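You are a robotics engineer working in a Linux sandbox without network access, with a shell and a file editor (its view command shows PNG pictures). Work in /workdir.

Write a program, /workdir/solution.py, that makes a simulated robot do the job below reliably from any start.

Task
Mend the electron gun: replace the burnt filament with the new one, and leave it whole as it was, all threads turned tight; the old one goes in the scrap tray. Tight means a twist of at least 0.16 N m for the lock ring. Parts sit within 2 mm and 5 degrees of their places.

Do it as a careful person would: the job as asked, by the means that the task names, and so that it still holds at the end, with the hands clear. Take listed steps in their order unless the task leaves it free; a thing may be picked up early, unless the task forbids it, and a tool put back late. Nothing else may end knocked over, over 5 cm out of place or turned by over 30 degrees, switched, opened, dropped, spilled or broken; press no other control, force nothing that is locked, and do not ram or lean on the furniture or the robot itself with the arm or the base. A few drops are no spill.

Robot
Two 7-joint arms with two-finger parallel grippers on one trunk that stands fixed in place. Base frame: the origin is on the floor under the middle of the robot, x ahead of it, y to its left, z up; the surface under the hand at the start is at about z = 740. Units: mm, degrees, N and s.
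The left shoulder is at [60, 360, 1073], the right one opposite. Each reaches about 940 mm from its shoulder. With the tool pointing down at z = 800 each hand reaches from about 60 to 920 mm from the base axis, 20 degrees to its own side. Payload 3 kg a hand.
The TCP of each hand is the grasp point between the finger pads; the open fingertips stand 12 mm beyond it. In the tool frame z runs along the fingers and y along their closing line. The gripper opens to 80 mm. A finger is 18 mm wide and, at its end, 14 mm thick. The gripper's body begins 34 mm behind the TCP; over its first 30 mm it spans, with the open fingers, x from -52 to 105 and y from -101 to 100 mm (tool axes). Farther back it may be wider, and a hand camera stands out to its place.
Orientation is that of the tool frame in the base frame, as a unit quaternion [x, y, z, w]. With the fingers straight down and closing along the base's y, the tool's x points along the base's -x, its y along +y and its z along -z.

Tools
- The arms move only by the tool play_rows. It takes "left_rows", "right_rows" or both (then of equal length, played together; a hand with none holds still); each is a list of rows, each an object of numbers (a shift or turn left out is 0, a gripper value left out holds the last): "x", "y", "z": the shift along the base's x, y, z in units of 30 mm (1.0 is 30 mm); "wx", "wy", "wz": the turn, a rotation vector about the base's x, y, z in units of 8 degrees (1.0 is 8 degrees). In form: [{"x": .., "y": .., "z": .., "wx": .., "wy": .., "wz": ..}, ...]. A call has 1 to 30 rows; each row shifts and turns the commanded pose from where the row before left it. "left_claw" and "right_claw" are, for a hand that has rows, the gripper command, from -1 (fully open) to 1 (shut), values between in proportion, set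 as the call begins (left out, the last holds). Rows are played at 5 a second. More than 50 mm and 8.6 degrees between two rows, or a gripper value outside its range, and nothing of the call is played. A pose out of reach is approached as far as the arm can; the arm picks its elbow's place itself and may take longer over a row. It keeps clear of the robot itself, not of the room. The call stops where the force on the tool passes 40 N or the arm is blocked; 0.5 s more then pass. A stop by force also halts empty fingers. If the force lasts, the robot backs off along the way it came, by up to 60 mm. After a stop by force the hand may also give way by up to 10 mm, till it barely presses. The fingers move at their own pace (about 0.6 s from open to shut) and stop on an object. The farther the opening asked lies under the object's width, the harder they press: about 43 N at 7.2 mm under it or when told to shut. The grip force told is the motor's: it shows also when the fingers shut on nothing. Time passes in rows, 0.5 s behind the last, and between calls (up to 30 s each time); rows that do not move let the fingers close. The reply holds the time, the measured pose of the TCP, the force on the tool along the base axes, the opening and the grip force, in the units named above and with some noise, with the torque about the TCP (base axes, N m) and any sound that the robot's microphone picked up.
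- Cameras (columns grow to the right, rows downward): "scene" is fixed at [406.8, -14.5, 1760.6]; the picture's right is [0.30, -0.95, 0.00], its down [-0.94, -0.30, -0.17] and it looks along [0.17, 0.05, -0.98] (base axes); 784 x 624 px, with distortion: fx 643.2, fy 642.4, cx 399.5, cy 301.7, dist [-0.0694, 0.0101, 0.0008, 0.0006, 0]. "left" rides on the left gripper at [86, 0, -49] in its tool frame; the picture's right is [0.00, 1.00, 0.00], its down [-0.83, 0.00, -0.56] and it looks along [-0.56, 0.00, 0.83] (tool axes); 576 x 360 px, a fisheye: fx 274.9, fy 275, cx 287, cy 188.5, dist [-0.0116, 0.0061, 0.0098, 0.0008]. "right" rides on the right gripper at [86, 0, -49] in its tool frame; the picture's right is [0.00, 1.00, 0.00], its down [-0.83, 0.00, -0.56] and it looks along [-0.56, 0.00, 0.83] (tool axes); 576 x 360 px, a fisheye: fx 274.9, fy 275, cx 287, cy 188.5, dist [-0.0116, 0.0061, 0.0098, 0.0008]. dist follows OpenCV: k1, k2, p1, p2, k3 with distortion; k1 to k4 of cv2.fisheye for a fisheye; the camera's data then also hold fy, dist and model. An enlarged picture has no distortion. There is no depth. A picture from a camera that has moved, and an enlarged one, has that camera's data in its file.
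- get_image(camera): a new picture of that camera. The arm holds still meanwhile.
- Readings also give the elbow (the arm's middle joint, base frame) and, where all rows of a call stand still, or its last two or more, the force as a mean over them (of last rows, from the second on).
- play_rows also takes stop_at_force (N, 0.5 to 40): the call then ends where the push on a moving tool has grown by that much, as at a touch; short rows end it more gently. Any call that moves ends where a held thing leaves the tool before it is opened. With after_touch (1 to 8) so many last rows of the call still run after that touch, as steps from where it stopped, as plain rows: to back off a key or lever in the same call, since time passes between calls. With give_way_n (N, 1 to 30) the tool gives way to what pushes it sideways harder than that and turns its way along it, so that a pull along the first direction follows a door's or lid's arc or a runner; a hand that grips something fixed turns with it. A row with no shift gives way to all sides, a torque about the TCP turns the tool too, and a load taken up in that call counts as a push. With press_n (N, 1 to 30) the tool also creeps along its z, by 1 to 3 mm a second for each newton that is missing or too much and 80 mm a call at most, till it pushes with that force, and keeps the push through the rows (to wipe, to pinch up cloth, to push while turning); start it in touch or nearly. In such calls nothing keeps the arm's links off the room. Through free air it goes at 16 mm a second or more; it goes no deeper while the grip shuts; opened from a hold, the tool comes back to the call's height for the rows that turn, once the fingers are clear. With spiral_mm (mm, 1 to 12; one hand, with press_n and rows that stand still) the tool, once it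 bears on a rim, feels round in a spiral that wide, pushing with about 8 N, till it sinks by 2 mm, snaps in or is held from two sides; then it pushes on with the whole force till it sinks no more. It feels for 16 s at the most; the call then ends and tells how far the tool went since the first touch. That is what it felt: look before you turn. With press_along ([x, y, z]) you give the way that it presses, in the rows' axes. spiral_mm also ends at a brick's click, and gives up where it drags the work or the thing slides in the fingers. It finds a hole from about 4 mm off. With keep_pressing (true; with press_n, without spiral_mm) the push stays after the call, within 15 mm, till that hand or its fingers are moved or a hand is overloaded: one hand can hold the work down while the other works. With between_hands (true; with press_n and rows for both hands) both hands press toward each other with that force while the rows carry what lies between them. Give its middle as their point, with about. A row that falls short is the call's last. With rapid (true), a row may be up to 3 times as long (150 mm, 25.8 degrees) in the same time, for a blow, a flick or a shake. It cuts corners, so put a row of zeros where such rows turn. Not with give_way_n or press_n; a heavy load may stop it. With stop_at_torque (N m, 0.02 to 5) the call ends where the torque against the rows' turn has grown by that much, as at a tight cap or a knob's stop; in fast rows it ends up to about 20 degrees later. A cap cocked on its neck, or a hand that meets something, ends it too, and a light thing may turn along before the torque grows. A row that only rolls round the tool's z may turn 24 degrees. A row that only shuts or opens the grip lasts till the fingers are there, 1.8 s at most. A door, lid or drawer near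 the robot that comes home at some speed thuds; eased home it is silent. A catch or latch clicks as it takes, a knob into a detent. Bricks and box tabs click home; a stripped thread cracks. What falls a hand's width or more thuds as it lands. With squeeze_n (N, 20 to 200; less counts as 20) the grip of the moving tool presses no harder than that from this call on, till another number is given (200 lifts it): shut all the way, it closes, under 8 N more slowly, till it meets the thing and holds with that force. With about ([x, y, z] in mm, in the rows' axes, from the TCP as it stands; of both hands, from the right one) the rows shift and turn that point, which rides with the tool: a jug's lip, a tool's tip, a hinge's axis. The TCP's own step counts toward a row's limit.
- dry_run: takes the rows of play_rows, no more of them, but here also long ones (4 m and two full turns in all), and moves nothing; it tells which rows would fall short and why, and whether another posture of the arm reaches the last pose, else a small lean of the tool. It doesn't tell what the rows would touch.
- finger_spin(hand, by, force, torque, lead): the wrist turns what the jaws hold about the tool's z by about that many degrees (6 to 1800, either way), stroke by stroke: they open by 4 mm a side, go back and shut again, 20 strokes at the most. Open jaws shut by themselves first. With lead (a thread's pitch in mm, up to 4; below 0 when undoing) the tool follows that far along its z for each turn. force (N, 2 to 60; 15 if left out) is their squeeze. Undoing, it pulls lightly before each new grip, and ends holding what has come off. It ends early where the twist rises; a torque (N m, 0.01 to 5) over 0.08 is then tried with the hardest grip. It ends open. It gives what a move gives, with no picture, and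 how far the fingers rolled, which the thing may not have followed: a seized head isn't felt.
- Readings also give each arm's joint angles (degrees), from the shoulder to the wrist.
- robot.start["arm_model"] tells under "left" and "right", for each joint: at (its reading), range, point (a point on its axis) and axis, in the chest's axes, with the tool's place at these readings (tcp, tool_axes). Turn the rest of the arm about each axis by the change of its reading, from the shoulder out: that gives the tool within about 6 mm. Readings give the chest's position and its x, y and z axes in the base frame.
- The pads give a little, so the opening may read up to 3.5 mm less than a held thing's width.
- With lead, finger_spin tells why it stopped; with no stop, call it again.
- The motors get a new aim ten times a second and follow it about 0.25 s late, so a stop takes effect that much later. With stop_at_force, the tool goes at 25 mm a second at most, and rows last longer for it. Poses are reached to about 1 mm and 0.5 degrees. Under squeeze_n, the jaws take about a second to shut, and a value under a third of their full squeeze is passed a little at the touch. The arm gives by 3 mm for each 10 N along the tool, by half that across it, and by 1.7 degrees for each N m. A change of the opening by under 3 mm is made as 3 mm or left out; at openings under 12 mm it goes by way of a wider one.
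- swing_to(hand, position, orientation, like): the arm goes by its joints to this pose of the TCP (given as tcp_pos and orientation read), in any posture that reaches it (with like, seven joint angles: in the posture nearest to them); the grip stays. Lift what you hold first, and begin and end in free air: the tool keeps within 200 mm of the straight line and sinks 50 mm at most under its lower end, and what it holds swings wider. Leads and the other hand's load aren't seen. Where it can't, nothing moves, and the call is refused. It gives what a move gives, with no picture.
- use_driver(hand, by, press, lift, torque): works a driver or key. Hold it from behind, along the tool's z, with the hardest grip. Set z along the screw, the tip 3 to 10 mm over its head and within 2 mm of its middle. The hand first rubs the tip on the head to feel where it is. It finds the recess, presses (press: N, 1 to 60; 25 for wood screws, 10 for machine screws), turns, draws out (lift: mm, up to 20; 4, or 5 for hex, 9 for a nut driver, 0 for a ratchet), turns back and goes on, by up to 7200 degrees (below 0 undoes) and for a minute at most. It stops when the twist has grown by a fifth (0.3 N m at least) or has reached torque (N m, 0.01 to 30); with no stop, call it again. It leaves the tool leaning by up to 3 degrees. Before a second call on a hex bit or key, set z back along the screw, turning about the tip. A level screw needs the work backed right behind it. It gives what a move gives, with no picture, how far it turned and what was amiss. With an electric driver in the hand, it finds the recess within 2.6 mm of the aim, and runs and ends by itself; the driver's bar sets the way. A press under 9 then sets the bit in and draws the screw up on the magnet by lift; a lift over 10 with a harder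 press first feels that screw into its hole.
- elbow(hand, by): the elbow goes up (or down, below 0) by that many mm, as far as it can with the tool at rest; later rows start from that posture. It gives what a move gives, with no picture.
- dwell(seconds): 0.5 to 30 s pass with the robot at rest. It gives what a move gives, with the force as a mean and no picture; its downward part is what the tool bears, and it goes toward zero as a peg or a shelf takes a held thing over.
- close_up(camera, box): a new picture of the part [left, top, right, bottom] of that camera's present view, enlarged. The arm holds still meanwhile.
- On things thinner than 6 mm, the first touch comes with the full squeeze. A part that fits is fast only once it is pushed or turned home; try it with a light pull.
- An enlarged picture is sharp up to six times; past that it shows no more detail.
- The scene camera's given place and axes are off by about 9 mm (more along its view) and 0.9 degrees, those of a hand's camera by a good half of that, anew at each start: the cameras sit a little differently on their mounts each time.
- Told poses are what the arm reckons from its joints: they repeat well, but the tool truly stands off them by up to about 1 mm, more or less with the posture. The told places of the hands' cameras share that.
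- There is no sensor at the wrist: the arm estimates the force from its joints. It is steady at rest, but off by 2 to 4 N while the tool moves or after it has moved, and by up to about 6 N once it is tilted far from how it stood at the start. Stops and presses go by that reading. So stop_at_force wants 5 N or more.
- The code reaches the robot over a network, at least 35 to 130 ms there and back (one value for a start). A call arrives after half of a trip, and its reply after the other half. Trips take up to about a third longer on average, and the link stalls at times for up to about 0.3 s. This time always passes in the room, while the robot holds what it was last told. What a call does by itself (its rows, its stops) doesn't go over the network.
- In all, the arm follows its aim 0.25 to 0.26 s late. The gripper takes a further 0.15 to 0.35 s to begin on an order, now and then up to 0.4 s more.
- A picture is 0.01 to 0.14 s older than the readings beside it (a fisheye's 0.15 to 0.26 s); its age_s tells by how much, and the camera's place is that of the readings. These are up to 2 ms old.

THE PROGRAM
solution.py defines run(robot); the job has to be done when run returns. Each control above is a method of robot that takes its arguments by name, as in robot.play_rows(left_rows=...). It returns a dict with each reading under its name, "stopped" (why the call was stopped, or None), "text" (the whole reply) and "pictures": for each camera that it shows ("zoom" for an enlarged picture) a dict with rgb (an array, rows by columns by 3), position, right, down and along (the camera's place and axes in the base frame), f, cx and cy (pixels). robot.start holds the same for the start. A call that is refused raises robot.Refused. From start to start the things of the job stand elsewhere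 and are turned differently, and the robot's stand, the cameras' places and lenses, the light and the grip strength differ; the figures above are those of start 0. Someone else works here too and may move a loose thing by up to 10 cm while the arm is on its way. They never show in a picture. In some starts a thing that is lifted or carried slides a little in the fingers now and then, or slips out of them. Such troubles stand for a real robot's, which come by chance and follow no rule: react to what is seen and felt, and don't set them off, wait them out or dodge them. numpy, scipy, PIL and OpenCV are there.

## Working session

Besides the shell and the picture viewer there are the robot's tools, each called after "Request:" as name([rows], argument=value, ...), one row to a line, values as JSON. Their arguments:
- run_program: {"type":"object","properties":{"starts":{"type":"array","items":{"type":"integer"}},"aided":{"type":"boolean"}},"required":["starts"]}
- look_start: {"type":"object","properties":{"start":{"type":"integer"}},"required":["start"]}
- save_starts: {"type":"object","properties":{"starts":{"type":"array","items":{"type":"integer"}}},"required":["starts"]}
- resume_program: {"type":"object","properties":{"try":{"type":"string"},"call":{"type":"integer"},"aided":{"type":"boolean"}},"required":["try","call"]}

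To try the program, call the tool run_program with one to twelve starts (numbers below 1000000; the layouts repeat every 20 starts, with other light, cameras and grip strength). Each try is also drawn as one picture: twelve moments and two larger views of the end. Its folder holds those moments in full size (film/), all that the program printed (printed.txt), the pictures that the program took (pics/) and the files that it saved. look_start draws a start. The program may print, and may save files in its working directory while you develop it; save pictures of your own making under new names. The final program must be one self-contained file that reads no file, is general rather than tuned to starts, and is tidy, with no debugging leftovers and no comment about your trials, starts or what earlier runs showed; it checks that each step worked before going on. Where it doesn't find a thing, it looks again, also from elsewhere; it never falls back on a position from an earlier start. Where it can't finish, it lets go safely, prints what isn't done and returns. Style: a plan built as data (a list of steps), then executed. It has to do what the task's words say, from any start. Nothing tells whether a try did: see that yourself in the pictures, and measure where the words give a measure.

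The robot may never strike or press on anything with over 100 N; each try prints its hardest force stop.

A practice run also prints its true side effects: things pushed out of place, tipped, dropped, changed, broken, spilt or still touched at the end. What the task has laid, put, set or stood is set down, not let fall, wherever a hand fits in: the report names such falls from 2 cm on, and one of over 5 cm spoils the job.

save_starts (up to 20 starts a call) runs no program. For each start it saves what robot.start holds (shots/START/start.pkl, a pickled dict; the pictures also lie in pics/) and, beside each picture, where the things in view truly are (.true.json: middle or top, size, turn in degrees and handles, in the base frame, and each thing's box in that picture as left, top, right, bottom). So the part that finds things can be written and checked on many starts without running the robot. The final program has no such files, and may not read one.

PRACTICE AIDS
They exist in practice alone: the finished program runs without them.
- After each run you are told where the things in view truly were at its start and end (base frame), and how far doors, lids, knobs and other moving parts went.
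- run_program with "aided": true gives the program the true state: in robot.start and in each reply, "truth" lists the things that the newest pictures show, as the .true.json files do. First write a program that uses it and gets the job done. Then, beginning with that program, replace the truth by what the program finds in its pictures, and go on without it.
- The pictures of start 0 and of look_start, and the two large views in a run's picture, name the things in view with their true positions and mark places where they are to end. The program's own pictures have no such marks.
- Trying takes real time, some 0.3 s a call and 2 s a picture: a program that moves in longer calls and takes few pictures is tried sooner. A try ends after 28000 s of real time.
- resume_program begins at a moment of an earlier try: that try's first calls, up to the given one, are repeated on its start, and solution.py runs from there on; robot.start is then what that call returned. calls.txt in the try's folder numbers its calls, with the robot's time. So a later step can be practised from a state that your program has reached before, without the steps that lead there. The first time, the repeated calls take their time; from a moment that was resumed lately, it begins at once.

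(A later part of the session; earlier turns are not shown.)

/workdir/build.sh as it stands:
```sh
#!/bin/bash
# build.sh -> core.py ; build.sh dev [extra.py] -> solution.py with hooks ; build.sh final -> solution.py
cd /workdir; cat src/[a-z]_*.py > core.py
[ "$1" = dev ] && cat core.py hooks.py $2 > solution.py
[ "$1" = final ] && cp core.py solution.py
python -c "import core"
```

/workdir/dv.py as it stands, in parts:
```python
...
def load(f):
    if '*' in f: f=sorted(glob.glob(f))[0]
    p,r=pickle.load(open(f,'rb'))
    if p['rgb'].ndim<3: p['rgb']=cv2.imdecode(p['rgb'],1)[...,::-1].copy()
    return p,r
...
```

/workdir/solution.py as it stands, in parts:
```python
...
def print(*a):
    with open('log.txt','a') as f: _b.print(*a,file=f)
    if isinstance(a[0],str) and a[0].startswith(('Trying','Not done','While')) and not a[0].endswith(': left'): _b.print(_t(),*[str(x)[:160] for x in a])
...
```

Request:
run_program(starts=[81,82,83,84,86,88,93,94], aided=true)

```text
start 81: the program ran to its end; ended at 2760 s after 1425 calls; force stops 0; side effects: gun spacer on the floor; picture: runs/016_start81/film.png
truly, at the start (base frame, mm): new filament middle [655.0, -68.0, 753.0], turned 14.0 degrees; dust cover middle [670.0, 50.0, 846.0], turned -90.0 degrees; lock ring middle [670.0, 50.0, 823.0], turned -90.0 degrees; gun scrap top [778.0, -146.0, 744.0], turned -106.0 degrees; filament holder middle [578.0, -119.0, 747.0], turned -63.0 degrees; scrap tray middle [778.0, -146.0, 753.0], turned -106.0 degrees
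truly, at the end (base frame, mm): new filament middle [655.0, -68.0, 753.0], turned 14.0 degrees; grid cup middle [467.0, 70.0, 755.0], turned -92.0 degrees; dust cover middle [531.0, 135.0, 754.0], turned -92.0 degrees; lock ring middle [519.0, -3.0, 748.0], turned 35.0 degrees; burnt filament middle [670.0, 50.0, 830.0], turned -90.0 degrees; gun scrap top [778.0, -146.0, 744.0], turned -106.0 degrees; filament holder middle [578.0, -119.0, 747.0], turned -63.0 degrees; scrap tray middle [778.0, -146.0, 753.0], turned -106.0 degrees; leaflet middle [968.0, 65.0, 873.0], turned -94.0 degrees
 528.3 Trying to take off the spacer ring: the fingers met something beside the spacer ring
 541.2 Trying to take off the spacer ring: the fingers met something beside the spacer ring
1365.7 Trying to take off the spacer ring: the spacer ring cannot be got into the hand the right way up
2190.6 Trying to take off the spacer ring: the spacer ring cannot be got into the hand the right way up
2428.8 Trying to take off the spacer ring: the spacer ring is nowhere to be seen
2754.2 Trying to take off the spacer ring: the fingers met something beside the spacer ring
2757.4 While letting go: the right hand fell short of its aim
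2758.5 While letting go: the right hand fell short of its aim
2759.7 While letting go: the right hand fell short of its aim
2759.7 Not done: take off the spacer ring; put the burnt filament in the scrap tray; find the holes of the socket; plug in the new filament; put back the spacer ring;

start 82: the program ran to its end; ended at 2658 s after 1124 calls; force stops 0; side effects: gun lock on the floor; gun burnt was dropped, not set down; picture: runs/016_start82/film.png
truly, at the start (base frame, mm): new filament middle [526.0, -31.0, 753.0], turned 149.0 degrees; dust cover middle [620.0, 100.0, 846.0], turned -90.0 degrees; lock ring middle [620.0, 100.0, 823.0], turned -90.0 degrees; gun scrap top [689.0, -147.0, 744.0], turned -58.0 degrees; scrap tray middle [689.0, -147.0, 753.0], turned -58.0 degrees; filament holder middle [704.0, -4.0, 747.0], turned -112.0 degrees
truly, at the end (base frame, mm): grid cup middle [622.0, 99.0, 840.0], turned -85.0 degrees; dust cover middle [491.0, 195.0, 754.0], turned -90.0 degrees; lock ring middle [765.0, -912.0, 27.0], turned -70.0 degrees; burnt filament middle [688.0, -149.0, 758.0], turned -73.0 degrees; gun scrap top [689.0, -147.0, 744.0], turned -58.0 degrees
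 274.6 Trying to take off the grid cup: stopped in row 6 (right hand): the held thing left the tool; the commanded pose is now the measured one
1192.4 Trying to put back the lock ring: the lock ring is nowhere to be seen
1486.7 Trying to put back the lock ring: the lock ring is nowhere to be seen
1792.7 Trying to put back the lock ring: the lock ring is nowhere to be seen
2087.5 Trying to put back the lock ring: the lock ring is nowhere to be seen
2379.0 Trying to put back the lock ring: the lock ring is nowhere to be seen
2644.7 Trying to put back the lock ring: the lock ring is nowhere to be seen
2658.1 Not done: put back the lock ring; turn the lock ring tight; put back the dust cover; take the hands clear

start 83: the program ran to its end; ended at 771 s after 476 calls; force stops 3, the hardest at 114 N; side effects: none; picture: runs/016_start83/film.png
truly, at the start (base frame, mm): new filament middle [527.0, -97.0, 753.0], turned 58.0 degrees; dust cover middle [570.0, 200.0, 846.0], turned -90.0 degrees; lock ring middle [570.0, 200.0, 823.0], turned -90.0 degrees; gun scrap top [634.0, 11.0, 744.0], turned -93.0 degrees; scrap tray middle [634.0, 11.0, 753.0], turned -93.0 degrees; leaflet middle [765.0, 304.0, 873.0], turned -93.0 degrees; filament holder middle [521.0, 18.0, 747.0], turned -70.0 degrees
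truly, at the end (base frame, mm): new filament middle [570.0, 200.0, 830.0], turned 91.0 degrees; spacer ring middle [570.0, 199.0, 838.0], turned -52.0 degrees; grid cup middle [336.0, 220.0, 756.0], turned -67.0 degrees; dust cover middle [411.0, 212.0, 754.0], turned -90.0 degrees; lock ring middle [435.0, 115.0, 748.0], turned 70.0 degrees; burnt filament middle [637.0, 10.0, 757.0], turned 180.0 degrees; gun scrap top [634.0, 11.0, 744.0], turned -93.0 degrees
 464.2 Trying to put back the grid cup: the right hand finds no way there
 512.0 Trying to put back the grid cup: the right hand finds no way there
 568.9 Trying to put back the grid cup: stopped in row 20 (right hand): the force on the tool passed its limit at 114 N (the readings are from after the stop); the com
 659.4 Trying to put back the grid cup: the left hand finds no way there
 714.2 Trying to put back the grid cup: stopped in row 21 (right hand): the force on the tool passed its limit at 59 N (the readings are from after the stop); the comm
 763.8 Trying to put back the grid cup: stopped in row 20 (right hand): the force on the tool passed its limit at 96 N (the readings are from after the stop); the comm
 771.1 Not done: put back the grid cup; put back the lock ring; turn the lock ring tight; put back the dust cover; take the hands clear

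start 84: the program ran to its end; ended at 487 s after 282 calls; force stops 0; side effects: none; picture: runs/016_start84/film.png
truly, at the start (base frame, mm): new filament middle [560.0, -47.0, 753.0], turned -161.0 degrees; dust cover middle [720.0, 100.0, 846.0], turned -90.0 degrees; lock ring middle [720.0, 100.0, 823.0], turned -90.0 degrees; gun scrap top [763.0, -189.0, 744.0], turned -57.0 degrees; filament holder middle [702.0, -49.0, 747.0], turned -87.0 degrees; scrap tray middle [763.0, -189.0, 753.0], turned -57.0 degrees
truly, at the end (base frame, mm): 
 478.6 Trying to plug in the new filament: the right hand fell short of its aim
 479.6 Trying to plug in the new filament: the right hand fell short of its aim
 480.6 Trying to plug in the new filament: the right hand fell short of its aim
 481.6 Trying to plug in the new filament: the right hand fell short of its aim
 482.7 Trying to plug in the new filament: the right hand fell short of its aim
 483.7 Trying to plug in the new filament: the right hand fell short of its aim
 484.7 While letting go: the right hand fell short of its aim
 485.7 While letting go: the right hand fell short of its aim
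 486.7 While letting go: the right hand fell short of its aim
 486.7 Not done: plug in the new filament; put back the spacer ring; put back the grid cup; put back the lock ring; turn the lock ring tight; put back the dust cover;

start 86: the program ran to its end; ended at 381 s after 282 calls; force stops 0; side effects: none; picture: runs/016_start86/film.png
truly, at the start (base frame, mm): new filament middle [427.0, -126.0, 753.0], turned -91.0 degrees; dust cover middle [570.0, 0.0, 846.0], turned -90.0 degrees; lock ring middle [570.0, 0.0, 823.0], turned -90.0 degrees; gun scrap top [695.0, -143.0, 744.0], turned 0.0 degrees; filament holder middle [535.0, -205.0, 747.0], turned -90.0 degrees; scrap tray middle [695.0, -143.0, 753.0], turned 0.0 degrees; leaflet middle [877.0, -55.0, 873.0], turned -90.0 degrees
truly, at the end (base frame, mm): new filament middle [427.0, -126.0, 753.0], turned -91.0 degrees; spacer ring middle [570.0, 0.0, 838.0], turned -90.0 degrees; grid cup middle [552.0, 129.0, 760.0], turned 167.0 degrees; dust cover middle [411.0, 18.0, 754.0], turned -91.0 degrees; lock ring middle [471.0, 127.0, 748.0], turned 61.0 degrees; burnt filament middle [570.0, 0.0, 830.0], turned -90.0 degrees; gun scrap top [695.0, -143.0, 744.0], turned 0.0 degrees
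 297.2 Trying to take off the grid cup: the left hand finds no way there
 360.6 Trying to take off the grid cup: the right hand finds no way there
 363.2 Trying to take off the grid cup: the right hand finds no way there
 365.4 Trying to take off the grid cup: the right hand finds no way there
 367.9 Trying to take off the grid cup: the right hand finds no way there
 370.1 Trying to take off the grid cup: the right hand finds no way there
 381.1 Not done: take off the grid cup; take off the spacer ring; put the burnt filament in the scrap tray; find the holes of the socket; plug in the new filament; put

start 88: the program ran to its end; ended at 908 s after 581 calls; force stops 1, the hardest at 236 N; side effects: gun burnt was dropped, not set down; picture: runs/016_start88/film.png
truly, at the start (base frame, mm): new filament middle [535.0, 49.0, 753.0], turned -13.0 degrees; dust cover middle [570.0, 150.0, 846.0], turned -90.0 degrees; lock ring middle [570.0, 150.0, 823.0], turned -90.0 degrees; gun scrap top [633.0, -42.0, 744.0], turned 114.0 degrees; scrap tray middle [633.0, -42.0, 753.0], turned 114.0 degrees; filament holder middle [485.0, -73.0, 747.0], turned -69.0 degrees; leaflet middle [826.0, 65.0, 873.0], turned -88.0 degrees
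truly, at the end (base frame, mm): new filament middle [532.0, 48.0, 753.0], turned -14.0 degrees; spacer ring middle [351.0, 213.0, 744.0], turned -90.0 degrees; grid cup middle [397.0, 62.0, 760.0], turned -110.0 degrees; dust cover middle [411.0, 150.0, 754.0], turned -90.0 degrees; lock ring middle [436.0, 239.0, 748.0], turned 4.0 degrees; burnt filament middle [625.0, 35.0, 752.0], turned 47.0 degrees; gun scrap top [633.0, -43.0, 744.0], turned 114.0 degrees
 246.6 Trying to take off the grid cup: stopped in row 10 (right hand): the force on the tool passed its limit at 236 N (the readings are from after the stop); the com
 558.5 Trying to put the burnt filament in the scrap tray: the burnt filament cannot be got into the hand the right way up
 755.1 Trying to put the burnt filament in the scrap tray: the burnt filament cannot be got into the hand the right way up
 863.2 Trying to put the burnt filament in the scrap tray: the right hand fell short of its aim
 889.4 Trying to put the burnt filament in the scrap tray: the fingers met something beside the burnt filament
 895.4 Trying to put the burnt filament in the scrap tray: the fingers met something beside the burnt filament
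 901.5 Trying to put the burnt filament in the scrap tray: the fingers met something beside the burnt filament
 908.1 Not done: put the burnt filament in the scrap tray; find the holes of the socket; plug in the new filament; put back the spacer ring; put back the grid cup; put

start 93: the program ran to its end; ended at 527 s after 305 calls; force stops 0; side effects: none; picture: runs/016_start93/film.png
truly, at the start (base frame, mm): new filament middle [496.0, -149.0, 753.0], turned 104.0 degrees; dust cover middle [570.0, 0.0, 846.0], turned -90.0 degrees; lock ring middle [570.0, 0.0, 823.0], turned -90.0 degrees; gun scrap top [722.0, -254.0, 744.0], turned -92.0 degrees; filament holder middle [552.0, -191.0, 747.0], turned -88.0 degrees; scrap tray middle [722.0, -254.0, 753.0], turned -92.0 degrees; leaflet middle [815.0, 35.0, 873.0], turned -88.0 degrees
truly, at the end (base frame, mm): new filament middle [496.0, -149.0, 753.0], turned 104.0 degrees; spacer ring middle [570.0, 0.0, 838.0], turned -90.0 degrees; grid cup middle [505.0, 84.0, 760.0], turned -58.0 degrees; dust cover middle [363.0, 21.0, 754.0], turned -95.0 degrees; lock ring middle [426.0, 84.0, 767.0], turned -105.0 degrees; burnt filament middle [570.0, 0.0, 830.0], turned -90.0 degrees; gun scrap top [722.0, -254.0, 744.0], turned -92.0 degrees; leaflet middle [815.0, 35.0, 873.0], turned -88.0 degrees; scrap tray middle [722.0, -254.0, 753.0], turned -92.0 degrees; leaflet middle [1096.0, 0.0, 873.0], turned 90.0 degrees; filament holder middle [552.0, -191.0, 747.0], turned -88.0 degrees
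 407.1 Trying to take off the grid cup: the left hand finds no way there
 507.4 Trying to take off the grid cup: the right hand finds no way there
 513.8 Trying to take off the grid cup: the right hand finds no way there
 521.7 Trying to take off the grid cup: the right hand fell short of its aim
 522.5 Trying to take off the grid cup: the right hand fell short of its aim
 523.4 Trying to take off the grid cup: the right hand fell short of its aim
 525.1 While letting go: the right hand fell short of its aim
 526.0 While letting go: the right hand fell short of its aim
 526.8 While letting go: the right hand fell short of its aim
 526.8 Not done: take off the grid cup; take off the spacer ring; put the burnt filament in the scrap tray; find the holes of the socket; plug in the new filament; put

start 94: the program ran to its end; ended at 746 s after 418 calls; force stops 0; side effects: none; picture: runs/016_start94/film.png
truly, at the start (base frame, mm): new filament middle [455.0, -168.0, 753.0], turned -79.0 degrees; dust cover middle [570.0, 100.0, 846.0], turned -90.0 degrees; lock ring middle [570.0, 100.0, 823.0], turned -90.0 degrees; gun scrap top [620.0, -168.0, 744.0], turned -128.0 degrees; scrap tray middle [620.0, -168.0, 753.0], turned -128.0 degrees; leaflet middle [822.0, 174.0, 873.0], turned -102.0 degrees; filament holder middle [488.0, -27.0, 747.0], turned -94.0 degrees
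truly, at the end (base frame, mm): 
 693.7 Trying to plug in the new filament: the fingers met something beside the new filament
 704.3 Trying to plug in the new filament: the fingers met something beside the new filament
 714.5 Trying to plug in the new filament: the fingers met something beside the new filament
 720.8 Trying to plug in the new filament: the fingers met something beside the new filament
 731.1 Trying to plug in the new filament: the fingers met something beside the new filament
 741.3 Trying to plug in the new filament: the fingers met something beside the new filament
 746.3 Not done: plug in the new filament; put back the spacer ring; put back the grid cup; put back the lock ring; turn the lock ring tight; put back the dust cover;
```

```bash
cd /workdir; grep -h INJ runs/016_*/log.txt | cut -c1-130; cat > lg.sh <<'E'
#!/bin/bash
# lg.sh run t0 t1
awk -v a=$2 -v b=$3 '{ if ($1+0>0) t=$1+0; if (t>=a && t<=b) print }' runs/$1/log.txt | grep -v -E "tray w|mount" | sed -E 's/ +/ /g; s/; the commanded.*//; s/play_rows stopped in//; s/the force on the tool//' | cut -c1-${4:-150}
E
chmod +x lg.sh; ./lg.sh 016_start88 175 262
```

```text
INJ drop dust cover at [-113.6   70.7   41.2] truth [531.0, 133.0, 754.0] 0
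INJ drop grid cup at [-201.9   18.8  -33.1] truth [468.0, 68.0, 755.0] 0
INJ drop spacer ring at [-20.9 -15.   38.9] truth [-722.0, -464.0, 16.0] 90
INJ drop lock ring at [-161.3   -1.2  -25.9] truth [457.0, 97.0, 748.0] 0
INJ drop burnt filament at [  36.4 -217.9   54.1] truth [702.0, -163.0, 755.0] 144
INJ drop spacer ring at [-82.  -28.8  38.8] truth [523.0, 83.0, 744.0] 0
INJ drop lock ring at [-55.4  -1.4  56.2] truth [504.0, -179.0, 27.0] 90
INJ drop spacer ring at [-17.5 -21.5  40.1] truth [439.0, 185.0, 744.0] 180
INJ drop grid cup at [-50.3  23.2  49.2] truth [336.0, 219.0, 756.0] 162
INJ drop dust cover at [-133.    -8.6   34.6] truth [548.0, 85.0, 754.0] 0
INJ drop grid cup at [-43.4 126.2  26.3] truth [686.0, 271.0, 755.0] 0
INJ drop spacer ring at [ 7.6 24.3 44.5] truth [752.0, 231.0, 744.0] 180
INJ drop new filament at [-17.6 -16.9  30.1] 
INJ drop dust cover at [-79.2   8.5  51.6] truth [471.0, 12.0, 754.0] 0
INJ drop lock ring at [-99.8 125.8  36. ] truth [470.0, 126.0, 748.0] 0
INJ drop grid cup at [-2.8 27.2 52.1] truth [552.0, 129.0, 760.0] 98
INJ drop grid cup at [-25.1 -12.5  50.5] truth [462.0, 108.0, 756.0] 162
INJ drop burnt filament at [  4.1 -23.9  41. ] truth [625.0, 35.0, 752.0] 30
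INJ drop dust cover at [-77.8 -18.1  51.3] truth [333.0, -25.0, 754.0] 180
INJ drop lock ring at [-21.4  16.1  58.2] truth [414.0, 56.0, 748.0] 180
INJ drop grid cup at [-12.9  38.5  49.7] truth [505.0, 84.0, 760.0] 98
INJ drop dust cover at [-27.3   2.4  62.1] truth [272.0, 143.0, 754.0] 180
INJ drop spacer ring at [ -1.2 -53.2  37.9] 
INJ drop new filament at [ -69.2 -160.8   16.4] 
 193.3 NO w20 x2 grid cup [503.5 128. 783.7] tilt 67.0 share 0.16 truth [462.0, 108.0, 756.0] 162
 219.4 spots w24 [(0.57, [879.0, 411.0]), (0.55, [882.0, -456.0]), (0.52, [852.0, -189.0]), (0.47, [936.0, -459.0])]
 233.8 NO w26 x2 grid cup [883.7 389.7 782.8] tilt 147.9 share 0.09 truth [462.0, 108.0, 756.0] 162
 246.6 !  row 10 (right hand):  passed its limit [] [ 689.5 -476.8 913.4] 58.2 [0.6, 0.0, 0.9]
Trying to take off the grid cup: stopped in row 10 (right hand):  passed its limit at 236 N (the readings are from after the stop)
 257.1 NO w28 x2 grid cup [491.2 107.9 750. ] tilt 96.2 share 0.17 truth [462.0, 108.0, 756.0] 162
```

```bash
cd /workdir; python - <<'E'
import cv2,glob,numpy as np
ims=[]
for s in (88,83,81,82,86,93):
    f=sorted(glob.glob(f'runs/016_start{s}/pics/*scene.png'))[-1]; ims.append(cv2.resize(cv2.imread(f),(520,414),interpolation=cv2.INTER_AREA))
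cv2.imwrite('tmp/a.png',np.vstack([np.hstack(ims[:3]),np.hstack(ims[3:])]))
E
./lg.sh 016_start83 395 580 135
```

```text
 397.6 NO w53 x2 grid cup [584.3 191.4 845.2] tilt 121.7 share 0.27 truth [336.0, 219.0, 756.0] 162
 424.0 spots w57 [(0.82, [336.0, 228.0]), (0.51, [612.0, 153.0]), (0.46, [525.0, 237.0]), (0.41, [972.0, -225.0])]
 431.9 NO w59 x2 grid cup [335.6 218.9 756. ] tilt 162.1 share 0.32 truth [336.0, 219.0, 756.0] 162
 449.9 NO w61 x2 grid cup [615.6 149.8 754.3] tilt 87.4 share 0.17 truth [336.0, 219.0, 756.0] 162
 464.2 NO w63 x2 grid cup [542.4 224.8 779.1] tilt 40.7 share 0.12 truth [336.0, 219.0, 756.0] 162
 464.2 cannot reach [ 934.4 -225. 864.5] yaw -180 lean -20 -14 39
 464.2 cannot reach [ 935.7 -234.7 864.5] yaw -165 lean -20 -14 22
 464.2 cannot reach [ 939.4 -243.8 864.5] yaw -150 lean -20 -21 5
 464.2 cannot reach [ 944.5 -232.4 867.4] yaw 15 lean 15 -37 126
 464.2 cannot reach [ 943.5 -225. 867.4] yaw 0 lean 15 -37 110
 464.2 cannot reach [ 947.3 -239.2 867.4] yaw 30 lean 15 -42 143
 464.2 cannot reach [ 944.5 -217.6 867.4] yaw -15 lean 15 -43 93
 464.2 cannot reach [ 939.4 -206.2 864.5] yaw -210 lean -20 -36 72
 464.2 cannot reach [ 935.7 -215.3 864.5] yaw -195 lean -20 -22 55
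 464.2 cannot reach [ 945.4 -251.6 864.5] yaw -135 lean -20 -34 -12
 464.2 cannot reach [ 951.9 -245.1 867.4] yaw 45 lean 15 -52 159
 464.2 cannot reach [ 953.2 -257.6 864.5] yaw -120 lean -20 -54 -4
 464.2 cannot reach [ 957.8 -249.7 867.4] yaw 60 lean 15 -67 153
 464.2 cannot reach [ 947.3 -210.8 867.4] yaw -30 lean 15 -54 77
 464.2 cannot reach [ 972. -225. 871.1] yaw 15 lean 0 -115 126
Trying to put back the grid cup: the right hand finds no way there
 476.1 NO w65 x2 grid cup [570.6 191.9 835. ] tilt 21.9 share 0.18 truth [336.0, 219.0, 756.0] 162
 504.2 spots w69 [(0.74, [339.0, 228.0]), (0.45, [966.0, -417.0]), (0.43, [525.0, 237.0]), (0.41, [672.0, 228.0])]
 512.0 NO w71 x2 grid cup [335.9 218.8 756.1] tilt 162.0 share 0.30 truth [336.0, 219.0, 756.0] 162
 512.0 cannot reach [ 928.4 -417. 864.5] yaw -180 lean -20 1 25
 512.0 cannot reach [ 929.7 -407.3 864.5] yaw -195 lean -20 -1 42
 512.0 cannot reach [ 933.4 -398.2 864.5] yaw -210 lean -20 -10 59
 512.0 cannot reach [ 929.7 -426.7 864.5] yaw -165 lean -20 -5 8
 512.0 cannot reach [ 937.5 -417. 867.4] yaw 0 lean 15 -22 123
 512.0 cannot reach [ 938.5 -409.6 867.4] yaw -15 lean 15 -24 106
 512.0 cannot reach [ 938.5 -424.4 867.4] yaw 15 lean 15 -26 139
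 512.0 cannot reach [ 941.3 -402.8 867.4] yaw -30 lean 15 -31 90
 512.0 cannot reach [ 941.3 -431.2 867.4] yaw 30 lean 15 -36 156
 512.0 cannot reach [ 933.4 -435.8 864.5] yaw -150 lean -20 -17 -9
 512.0 cannot reach [ 945.9 -437.1 867.4] yaw 45 lean 15 -50 156
 512.0 cannot reach [ 951.8 -441.7 867.4] yaw 60 lean 15 -68 141
 512.0 cannot reach [ 966. -417. 871.1] yaw 0 lean 0 -101 123
 512.0 cannot reach [ 966. -417. 871.1] yaw 15 lean 0 -101 138
 512.0 cannot reach [ 956.3 -453.3 864.5] yaw -105 lean -20 -86 24
Trying to put back the grid cup: the right hand finds no way there
 524.3 NO w73 x2 grid cup [568.7 200.2 826.1] tilt 7.2 share 0.18 truth [336.0, 219.0, 756.0] 162
 551.0 spots w77 [(0.67, [339.0, 225.0]), (0.47, [933.0, -420.0]), (0.42, [609.0, 243.0]), (0.41, [672.0, 228.0])]
 560.9 NO w79 x2 grid cup [335.7 218.8 755.8] tilt 161.6 share 0.30 truth [336.0, 220.0, 756.0] 162
 568.9 !  row 20 (right hand):  passed its limit [] [ 841.9 -348.9 833.9] 57.8 [-0.3, 1.8, 1.2]
Trying to put back the grid cup: stopped in row 20 (right hand):  passed its limit at 114 N (the readings are from after the stop)
 579.3 NO w81 x2 grid cup [568.9 201.6 826.2] tilt 8.2 share 0.18 truth [336.0, 220.0, 756.0] 162
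```

View /workdir/tmp/a.png

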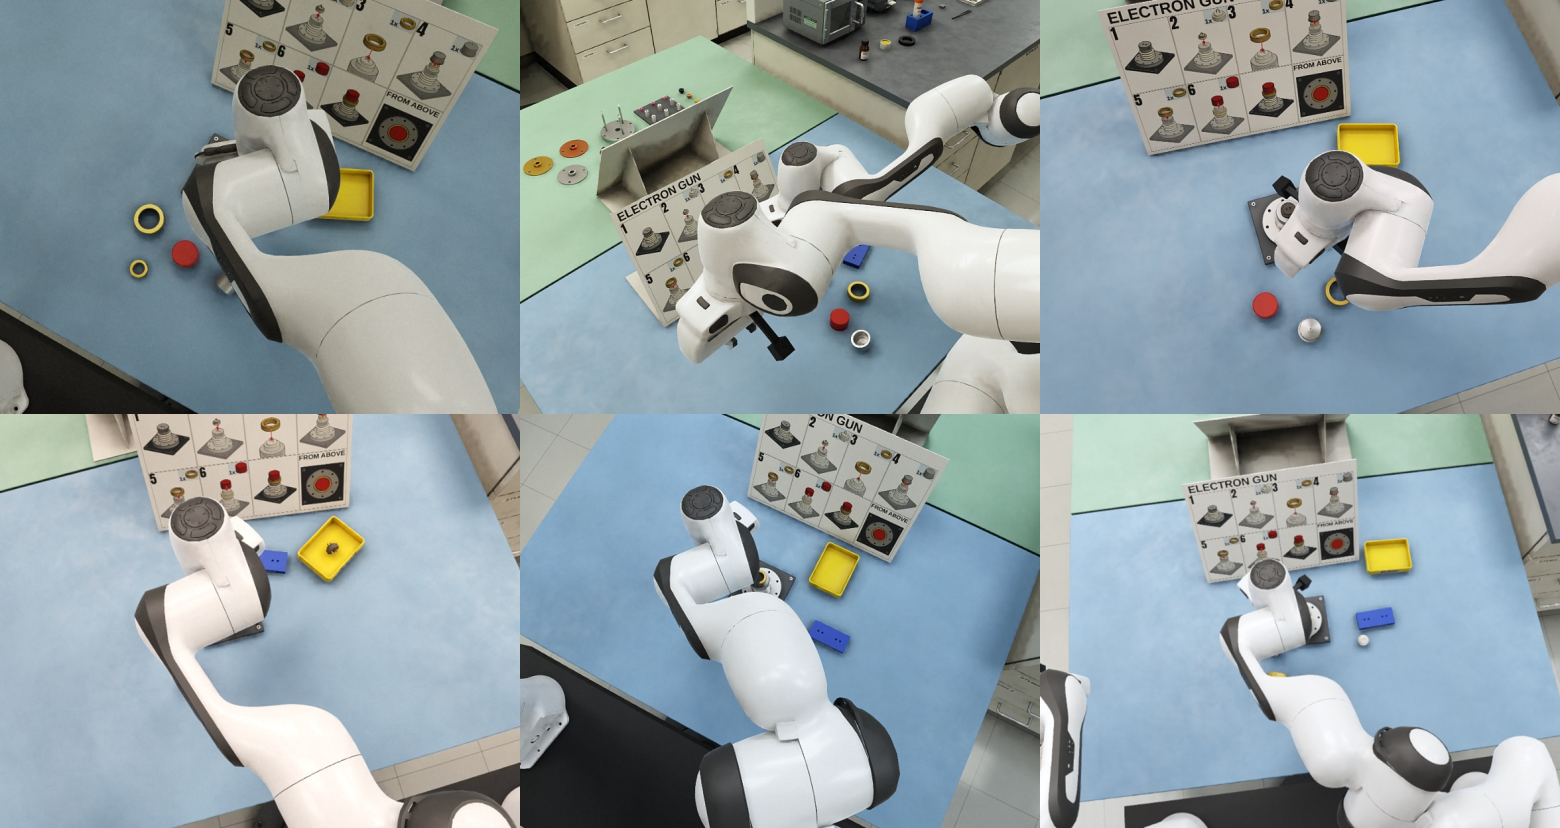

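```bash
cd /workdir; ls runs/016_start83/film runs/016_start88/film | tr '\n' ' '; grep -n -E " 56[0-9]\.[0-9] s" runs/016_start83/calls.txt; grep -n -E " 2(33|4[0-9])\.[0-9] s" runs/016_start88/calls.txt;  grep -h "passed its limit \[" runs/016_start83/log.txt | cut -c1-150
```

```text
runs/016_start83/film: 00_0s.png 01_24s.png 02_48s.png 03_103s.png 04_196s.png 05_242s.png 06_301s.png 07_363s.png 08_437s.png 09_517s.png 10_640s.png 11_771s.png  runs/016_start88/film: 00_0s.png 01_24s.png 02_49s.png 03_160s.png 04_191s.png 05_247s.png 06_319s.png 07_377s.png 08_470s.png 09_616s.png 10_766s.png 11_908s.png 351:351 560.9 s play_rows
352:352 560.9 s close_up
353:353 564.5 s dry_run
354:354 568.9 s play_rows
106:106 233.8 s play_rows
107:107 233.8 s close_up
108:108 243.9 s play_rows
109:109 244.1 s dry_run
110:110 246.6 s play_rows
111:111 248.5 s play_rows
112:112 248.7 s dry_run
 568.9     ! play_rows stopped in row 20 (right hand): the force on the tool passed its limit [] [ 841.9 -348.9  833.9] 57.8 [-0.3, 1.8, 1.2]
 714.2     ! play_rows stopped in row 21 (right hand): the force on the tool passed its limit [] [ 828.  -432.4  919.8] 57.8 [-2.0, 0.8, 2.8]
 763.8     ! play_rows stopped in row 20 (right hand): the force on the tool passed its limit [] [ 839.6 -348.4  833.9] 57.8 [-1.0, 5.1, 1.6]
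```

```bash
cd /workdir; cat > probe.py <<'E'

def run(robot):
    import cv2
    r=robot.get_image(camera='scene'); cv2.imwrite('s.png',r['pictures']['scene']['rgb'][...,::-1])
    r=robot.dwell(seconds=0.5); print(r['text'])
E
cp probe.py solution.py
```

```text
(no output)
```

Request:
resume_program(try="016_start83", call=354)

```text
start 83: the program ran to its end; ended at 570 s after 2 calls; force stops 1, the hardest at 114 N; side effects: none; picture: runs/017_start83/film.png
truly, at the start (base frame, mm): new filament middle [527.0, -97.0, 753.0], turned 58.0 degrees; dust cover middle [570.0, 200.0, 846.0], turned -90.0 degrees; lock ring middle [570.0, 200.0, 823.0], turned -90.0 degrees; gun scrap top [634.0, 11.0, 744.0], turned -93.0 degrees; scrap tray middle [634.0, 11.0, 753.0], turned -93.0 degrees; leaflet middle [765.0, 304.0, 873.0], turned -93.0 degrees; filament holder middle [521.0, 18.0, 747.0], turned -70.0 degrees
truly, at the end (base frame, mm): new filament middle [570.0, 200.0, 830.0], turned 91.0 degrees; grid cup middle [336.0, 220.0, 756.0], turned -67.0 degrees; dust cover middle [411.0, 212.0, 754.0], turned -90.0 degrees; lock ring middle [435.0, 115.0, 748.0], turned 70.0 degrees; gun scrap top [634.0, 11.0, 744.0], turned -93.0 degrees; silver paint bottle middle [1000.0, -550.0, 934.0], turned -90.0 degrees; silver paint bottle cap middle [1000.0, -550.0, 964.0], turned -90.0 degrees; scrap tray middle [634.0, 11.0, 753.0], turned -93.0 degrees
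clock: 570.0
left_tcp_pos: [381.0, 519.2, 1080.2]
left_orientation: [0.0, 1.0, 0.002, 0.001]
left_force: [1.3, 0.9, 1.4]
left_mean force: [1.29, 0.89, 1.41]
left_ft_torque: [-0.03, 0.1, 0.03]
left_gripper_width: 30.0
left_grasp_force: 0.0
left_joint angles: [-23.8, -34.7, -2.3, 150.4, -1.6, 64.1, -25.1]
left_elbow: [-43.9, 318.0, 1380.1]
right_tcp_pos: [841.8, -348.5, 833.3]
right_orientation: [0.985, -0.083, 0.151, -0.013]
right_force: [-0.1, 0.5, -0.1]
right_mean force: [-0.07, 0.68, -0.05]
right_ft_torque: [-0.08, 0.01, -0.21]
right_gripper_width: 57.8
right_grasp_force: 0.0
right_joint angles: [-30.0, 62.2, 42.4, 77.9, -54.8, 41.4, -142.4]
right_elbow: [355.3, -466.0, 1166.0]
chest position: [0.1, 0.1, 1073.0]
chest axes: [[1.0, 0.0, 0.0], [0.0, 1.0, 0.0], [0.0, 0.0, 1.0]]
stops so far: 1, the hardest at 114 N
```

```bash
cd /workdir; ./build.sh dev; python - <<'E'
import cv2,glob,numpy as np
a=cv2.imread(glob.glob('runs/017*/s.png')[0]); b=cv2.imread('runs/016_start88/film/05_247s.png'); print(a.shape,b.shape)
b=cv2.resize(b,(int(b.shape[1]*a.shape[0]/b.shape[0]),a.shape[0]))
cv2.imwrite('tmp/a.png',cv2.resize(np.hstack([a,b]),None,fx=.8,fy=.8,interpolation=cv2.INTER_AREA))
E
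```

```text
(624, 784, 3) (400, 640, 3)
```

View /workdir/tmp/a.png

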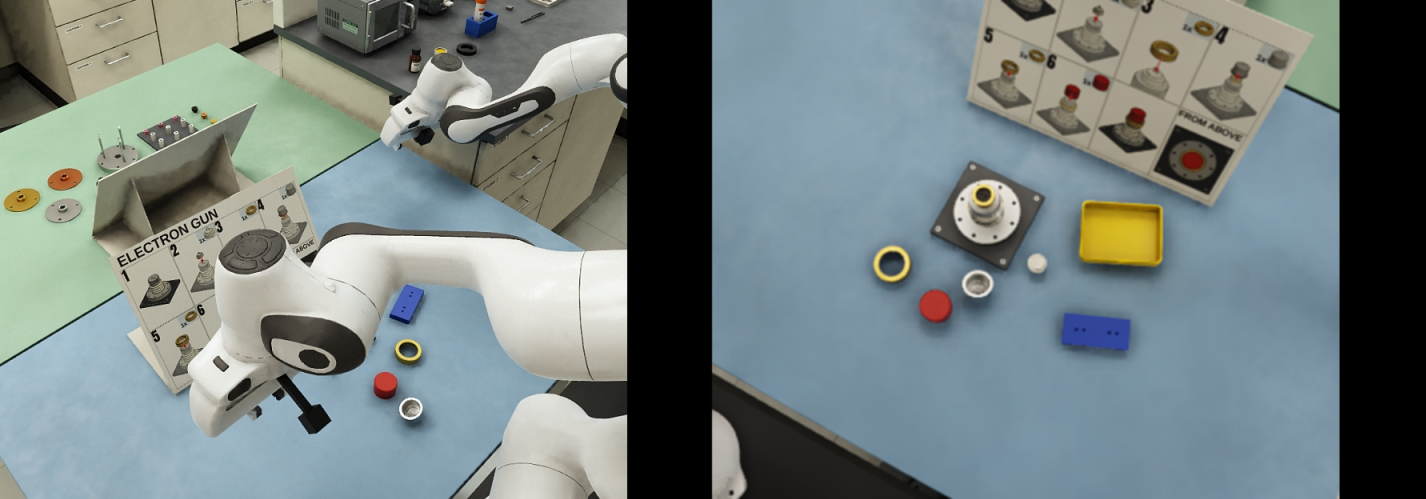

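```bash
cd /workdir; ./lg.sh 016_start84 440 480 130 | tail -9; echo; ./lg.sh 016_start93 505 522 130 | grep -v cannot | tail -7; echo; ./lg.sh 016_start86 225 361 120 | awk '/cannot/{n++; if(n%5!=1)next} {print}' | tail -24
```

```text
 458.3 spots w60 [(0.67, [900.0, -90.0]), (0.66, [987.0, 363.0]), (0.62, [900.0, -60.0]), (0.59, [885.0, 150.0])]
 478.6 ! play_rows ['right hand out of reach, approached as far as the arm can: row 3 (row 3: the arm is stretched; short by 11.0 
Trying to plug in the new filament: the right hand fell short of its aim
 479.6 ! play_rows ['right hand out of reach, approached as far as the arm can: row 2 (row 2: the arm is stretched; short by 12.0 
Trying to plug in the new filament: the right hand fell short of its aim

 507.4 saw w61 x2 grid cup [ 843.3 -174. 719.4] tilt 131.7 share 0.50 truth [505.0, 84.0, 760.0] 98
Trying to take off the grid cup: the right hand finds no way there
Trying to take off the grid cup: the right hand finds no way there
 521.7 ! play_rows ['right hand out of reach, approached as far as the arm can: row 10 (row 10: joint 1 at its end (1 is at the sh
Trying to take off the grid cup: the right hand fell short of its aim

 232.5 feel right [470. 126. 753.8] yaw 75 lean 0 off [ 0.1 -0. 0.6] j7 -12.2
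 235.3 held w24 lock ring True [ 0.6 -0. 6.7] askew 0.3 share 0.61 moved [ 0.6 -0. 0.6] w 52.2 
 239.6 feel right [471.2 126.6 753.6] yaw 75 lean -0 off [-0.2 0.2 0.8] j7 -12.0
 242.3 saw w25 x1 lock ring [470.6 126.5 748.5] tilt 0.2 share 0.52 truth [471.0, 127.0, 748.0] 0
Done: unscrew the lock ring and take it off
 245.4 saw w26 x1 grid cup [569.7 0.3 839.2] tilt 0.2 share 0.53 truth [570.0, 0.0, 840.0] 0
 250.5 feel right [569.7 0.3 843.7] yaw 75 lean 0 off [0.5 0.7 0.8] j7 -30.2
 253.2 held w27 grid cup True [ 0.7 -0. 6.8] askew 0.3 share 0.54 moved [-0.1 -0. -0. ] w 36.5 
INJ drop grid cup at [-2.8 27.2 52.1] truth [552.0, 129.0, 760.0] 98
Trying to take off the grid cup: left
 267.5 NO w29 x2 grid cup [550.3 95.7 775.1] tilt 116.2 share 0.17 truth [552.0, 129.0, 760.0] 98
 294.3 spots w33 [(0.69, [951.0, 612.0]), (0.52, [786.0, -246.0]), (0.45, [609.0, -45.0]), (0.42, [525.0, -45.0])]
 297.2 cannot reach [914.7 602.3 864.7] yaw -165 lean -20 -17 28
 297.2 cannot reach [922.5 612. 867.5] yaw 0 lean 15 -44 136
 297.2 cannot reach [926.3 626.2 867.5] yaw -30 lean 15 -65 159
Trying to take off the grid cup: the left hand finds no way there
 307.6 NO w35 x2 grid cup [548.8 60.1 767. ] tilt 64.4 share 0.22 truth [552.0, 129.0, 760.0] 98
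 335.8 spots w39 [(0.62, [555.0, 135.0]), (0.48, [612.0, 42.0]), (0.45, [609.0, -42.0]), (0.44, [978.0, 258.0])]
 342.5 saw w41 x2 grid cup [552.1 128.5 759.8] tilt 97.3 share 0.39 truth [552.0, 129.0, 760.0] 98
 360.6 NO w42 x1 grid cup [551.7 127.1 756.9] tilt 96.1 share 0.31 truth [552.0, 129.0, 760.0] 98
 360.6 cannot reach [552.1 128.5 816.2] yaw -45 lean 0 111 29
 360.6 cannot reach [552.1 128.5 816.2] yaw -150 lean 0 111 44
 360.6 cannot reach [552.1 128.5 816.2] yaw 30 lean 0 111 104
Trying to take off the grid cup: the right hand finds no way there
```

```bash
cd /workdir; grep -h "out of reach" runs/016_*/log.txt | sed -E 's/ +/ /g; s/right hand out of reach, approached as far as the arm can//' | cut -c1-330 | awk 'NR==1||NR==4||NR%7==0' | head -7; grep -h "joints allow" -r runs/00*/printed.txt | head -2 | cut -c1-300; grep -h -i -E "posture" -r runs/012*/printed.txt | cut -c1-420 | head -3; python - <<'E'
import pickle,glob
s=pickle.load(open('shots/0/start.pkl','rb'))
m=s['arm_model']['right']
for k,v in m.items(): print(k,v)
print(s['arm_model']['left']['range'],s['arm_model']['left']['axis'])
E
```

```text
2757.4 ! play_rows [': row 4 (row 4: the arm is stretched; short by 33.0 mm and 0.0 degrees)'] [701.3 36.5 959.7] 45.8 [4.8, -0.7, 0.6]
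 478.6 ! play_rows [': row 3 (row 3: the arm is stretched; short by 11.0 mm and 0.0 degrees)'] [872.3 -99.3 979.9] 41.6 [0.7, -1.8, 0.7]
 481.6 ! play_rows [': row 2 (row 2: the arm is stretched; short by 9.0 mm and 0.0 degrees)'] [ 868.1 -100.6 1017.3] 41.6 [0.6, -0.6, -0.2]
 521.7 ! play_rows [': row 10 (row 10: joint 1 at its end (1 is at the shoulder); short by 6.0 mm and 3.0 degrees)'] [ 840.5 -179.6 1035.7] 58.0 [2.3, 0.9, -0.2]
left joints allow a turn about the tool's z of: [250.0, -190.0]
chest axes: [[1.0, 0.0001, -0.0002], [-0.0001, 1.0, 0.0002], [0.0002, -0.0002, 1.0]] dict_keys(['stopped', 'text', 'clock', 'left_tcp_pos', 'left_orientation', 'left_force', 'left_ft_torque', 'left_gripper_width', 'left_grasp_force', 'left_joint angles', 'left_elbow', 'right_tcp_pos', 'right_orienta
[{'x': 5.0}, {'x': 8.0}, {'z': -3.0}] {'stopped': None, 'text': 'right hand would fall short: row 2, 3 (row 2: the arm is stretched; short by 142.0 mm and 0.0 degrees; no clear posture reaches the last pose from here)', 'right hand would fall short': 'row 2, 3 (row 2: the arm is stretched; short by 142.0 mm and 0.0 degrees; no clear posture reaches the last pose from here)', 'pictures': {}} 
[{'wz': -7.0}, {'wz': -7.0}, {'wz': -7.0}] {'stopped': None, 'text': 'right hand would fall short: row 3 (row 3: joint 7 at its end (1 is at the shoulder); short by 0.0 mm and 23.0 degrees; another posture of the arm reaches the last pose)', 'right hand would fall short': 'row 3 (row 3: joint 7 at its end (1 is at the shoulder); short by 0.0 mm and 23.0 degrees; another posture of the arm reaches the last pose)', 'pi
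[{'y': 14.0}] {'stopped': None, 'text': 'right hand would fall short: row 1 (row 1: the arm would meet the other arm; short by 127.0 mm and 0.0 degrees; no clear posture reaches the last pose from here)', 'right hand would fall short': 'row 1 (row 1: the arm would meet the other arm; short by 127.0 mm and 0.0 degrees; no clear posture reaches the last pose from here)', 'pictures': {}} 
at [13.68, -1.24, 7.81, 119.58, 0.19, 61.67, 21.38]
range [[-164.0, 164.0], [-99.0, 99.0], [-164.0, 164.0], [6.0, 174.0], [-164.0, 164.0], [-33.0, 179.0], [-209.0, 119.0]]
point [[60.0, -360.0, 0.0], [60.0, -360.0, 0.0], [53.3, -361.6, 315.9], [130.1, -331.4, 317.7], [481.1, -193.6, 207.9], [481.1, -193.6, 207.9], [563.1, -161.5, 100.9]]
axis [[0.0, 0.0, 1.0], [-0.2364, 0.9716, 0.0], [-0.021, -0.0051, 0.9998], [-0.3662, 0.9305, -0.0029], [0.8194, 0.3209, -0.4749], [-0.3647, 0.9311, -0.0001], [-0.0003, -0.0002, -1.0]]
slides [False, False, False, False, False, False, False]
tcp [563.0, -161.6, 0.9]
tool_axes [[-1.0, -0.0002, 0.0003], [-0.0002, 1.0, -0.0002], [-0.0003, -0.0002, -1.0]]
[[-164.0, 164.0], [-99.0, 99.0], [-164.0, 164.0], [6.0, 174.0], [-164.0, 164.0], [-33.0, 179.0], [-209.0, 119.0]] [[0.0, 0.0, -1.0], [0.0736, 0.9973, 0.0], [0.07, -0.0052, -0.9975], [0.1544, 0.988, 0.0057], [-0.9169, 0.1411, 0.3735], [0.1519, 0.9884, -0.0004], [-0.0004, 0.0005, 1.0]]
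```

```bash
cd /workdir; ./lg.sh 016_start94 560 706 125 | grep -v cannot | tail -12; echo; ./lg.sh 016_start88 395 470 125 | grep -v cannot | tail -12; echo; ./lg.sh 016_start81 400 530 125 | grep -E "saw|feel" | tail -4; echo; ./lg.sh 016_start82 330 420 125 | grep -A8 "INJ drop burnt"
```

```text
Trying to plug in the new filament: left
 654.0 NO w94 x2 new filament [535.5 19.4 756.3] tilt 137.1 share 0.19 spin 93 shade 0.39 
 676.9 spots w98 [(0.69, [576.0, -126.0]), (0.61, [942.0, -498.0]), (0.59, [699.0, 60.0]), (0.55, [693.0, 30.0])]
 683.8 saw w100 x2 new filament [ 575.1 -125.1 753.7] tilt 90.2 share 0.52 spin 97 shade 0.52 
 690.0 saw w101 x1 new filament [ 574.8 -125.1 754.1] tilt 90.1 share 0.69 spin 97 shade 0.54 
 693.7 !  row 9 (right hand):  changed by as muc [] [ 572.9 -125.3 778. ] 42.0 [0.9, -1.0, -0.2]
 693.7 feel right [ 572.8 -125.3 766.1] yaw 7 lean -0 touch off [ 0.1 0. 11.9] j7 -27.6
Trying to plug in the new filament: the fingers met something beside the new filament
 700.5 saw w102 x1 new filament [ 575.4 -124.7 754.2] tilt 90.2 share 0.66 spin -83 shade 0.68 
 704.3 !  row 9 (right hand):  changed by as muc [] [ 574.1 -125.4 778.1] 42.1 [-1.4, -1.7, 0.6]
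 704.3 feel right [ 573.4 -125. 766.2] yaw -173 lean 0 touch off [ 0.7 -0.4 11.9] j7 -207.2
Trying to plug in the new filament: the fingers met something beside the new filament

 403.0 NO w52 x1 burnt filament [626.3 35.3 752.7] tilt 30.3 share 0.35 spin 46 shade 0.28 truth [625.0, 35.0, 752.0] 30
 408.4 saw w54 x2 burnt filament [626.4 35.1 752.9] tilt 30.3 share 0.36 spin 46 shade 0.28 truth [625.0, 35.0, 752.0] 30
 414.8 NO w55 x1 burnt filament [626.2 35.2 752.4] tilt 30.3 share 0.34 spin 46 shade 0.28 truth [625.0, 35.0, 752.0] 30
 419.9 saw w57 x2 burnt filament [626.3 34.9 753.2] tilt 30.3 share 0.37 spin 46 shade 0.27 truth [625.0, 35.0, 752.0] 30
 426.4 NO w58 x1 burnt filament [625.9 35.4 752.4] tilt 30.3 share 0.35 spin 46 shade 0.27 truth [625.0, 35.0, 752.0] 30
 431.6 saw w60 x2 burnt filament [626.3 34.9 753.1] tilt 30.3 share 0.35 spin 46 shade 0.27 truth [625.0, 35.0, 752.0] 30
 438.1 NO w61 x1 burnt filament [626.3 35.4 752.5] tilt 30.2 share 0.35 spin 46 shade 0.28 truth [625.0, 35.0, 752.0] 30
 443.2 saw w63 x2 burnt filament [626.3 35.1 753. ] tilt 30.2 share 0.40 spin 46 shade 0.28 truth [625.0, 35.0, 752.0] 30
 449.6 NO w64 x1 burnt filament [626.1 35.1 752.6] tilt 30.2 share 0.36 spin 46 shade 0.28 truth [625.0, 35.0, 752.0] 30
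 455.0 saw w66 x2 burnt filament [626.4 35. 752.8] tilt 30.2 share 0.41 spin 46 shade 0.28 truth [625.0, 35.0, 752.0] 30
 461.4 NO w67 x1 burnt filament [626.2 35. 752.3] tilt 30.3 share 0.36 spin 46 shade 0.27 truth [625.0, 35.0, 752.0] 30
 466.5 saw w69 x2 burnt filament [626.3 35.3 752.4] tilt 30.1 share 0.41 spin 46 shade 0.28 truth [625.0, 35.0, 752.0] 30

 516.8 saw w66 x2 spacer ring [677.7 49.5 815.4] tilt 13.5 share 0.49 
 521.7 saw w67 x1 spacer ring [676.3 47.8 817.6] tilt 13.7 share 0.64 
 523.7 saw w68 x1 spacer ring [676.4 48.9 817.9] tilt 12.9 share 0.54 
 528.3 feel right [675.9 47.6 829.8] yaw 70 lean 9 touch off [-0.5 0.1 8.1] j7 -18.6

INJ drop burnt filament at [ 36.4 -217.9 54.1] truth [702.0, -163.0, 755.0] 144
Trying to put the burnt filament in the scrap tray: left
 409.8 spots w52 [(0.57, [561.0, 108.0]), (0.54, [564.0, 78.0]), (0.52, [897.0, -303.0]), (0.35, [609.0, 156.0])]
 419.1 NO w54 x2 burnt filament [565.2 94.5 751.1] tilt 119.8 share 0.25 spin -180 shade 0.20 truth [702.0, -163.0, 755.0] 14
```

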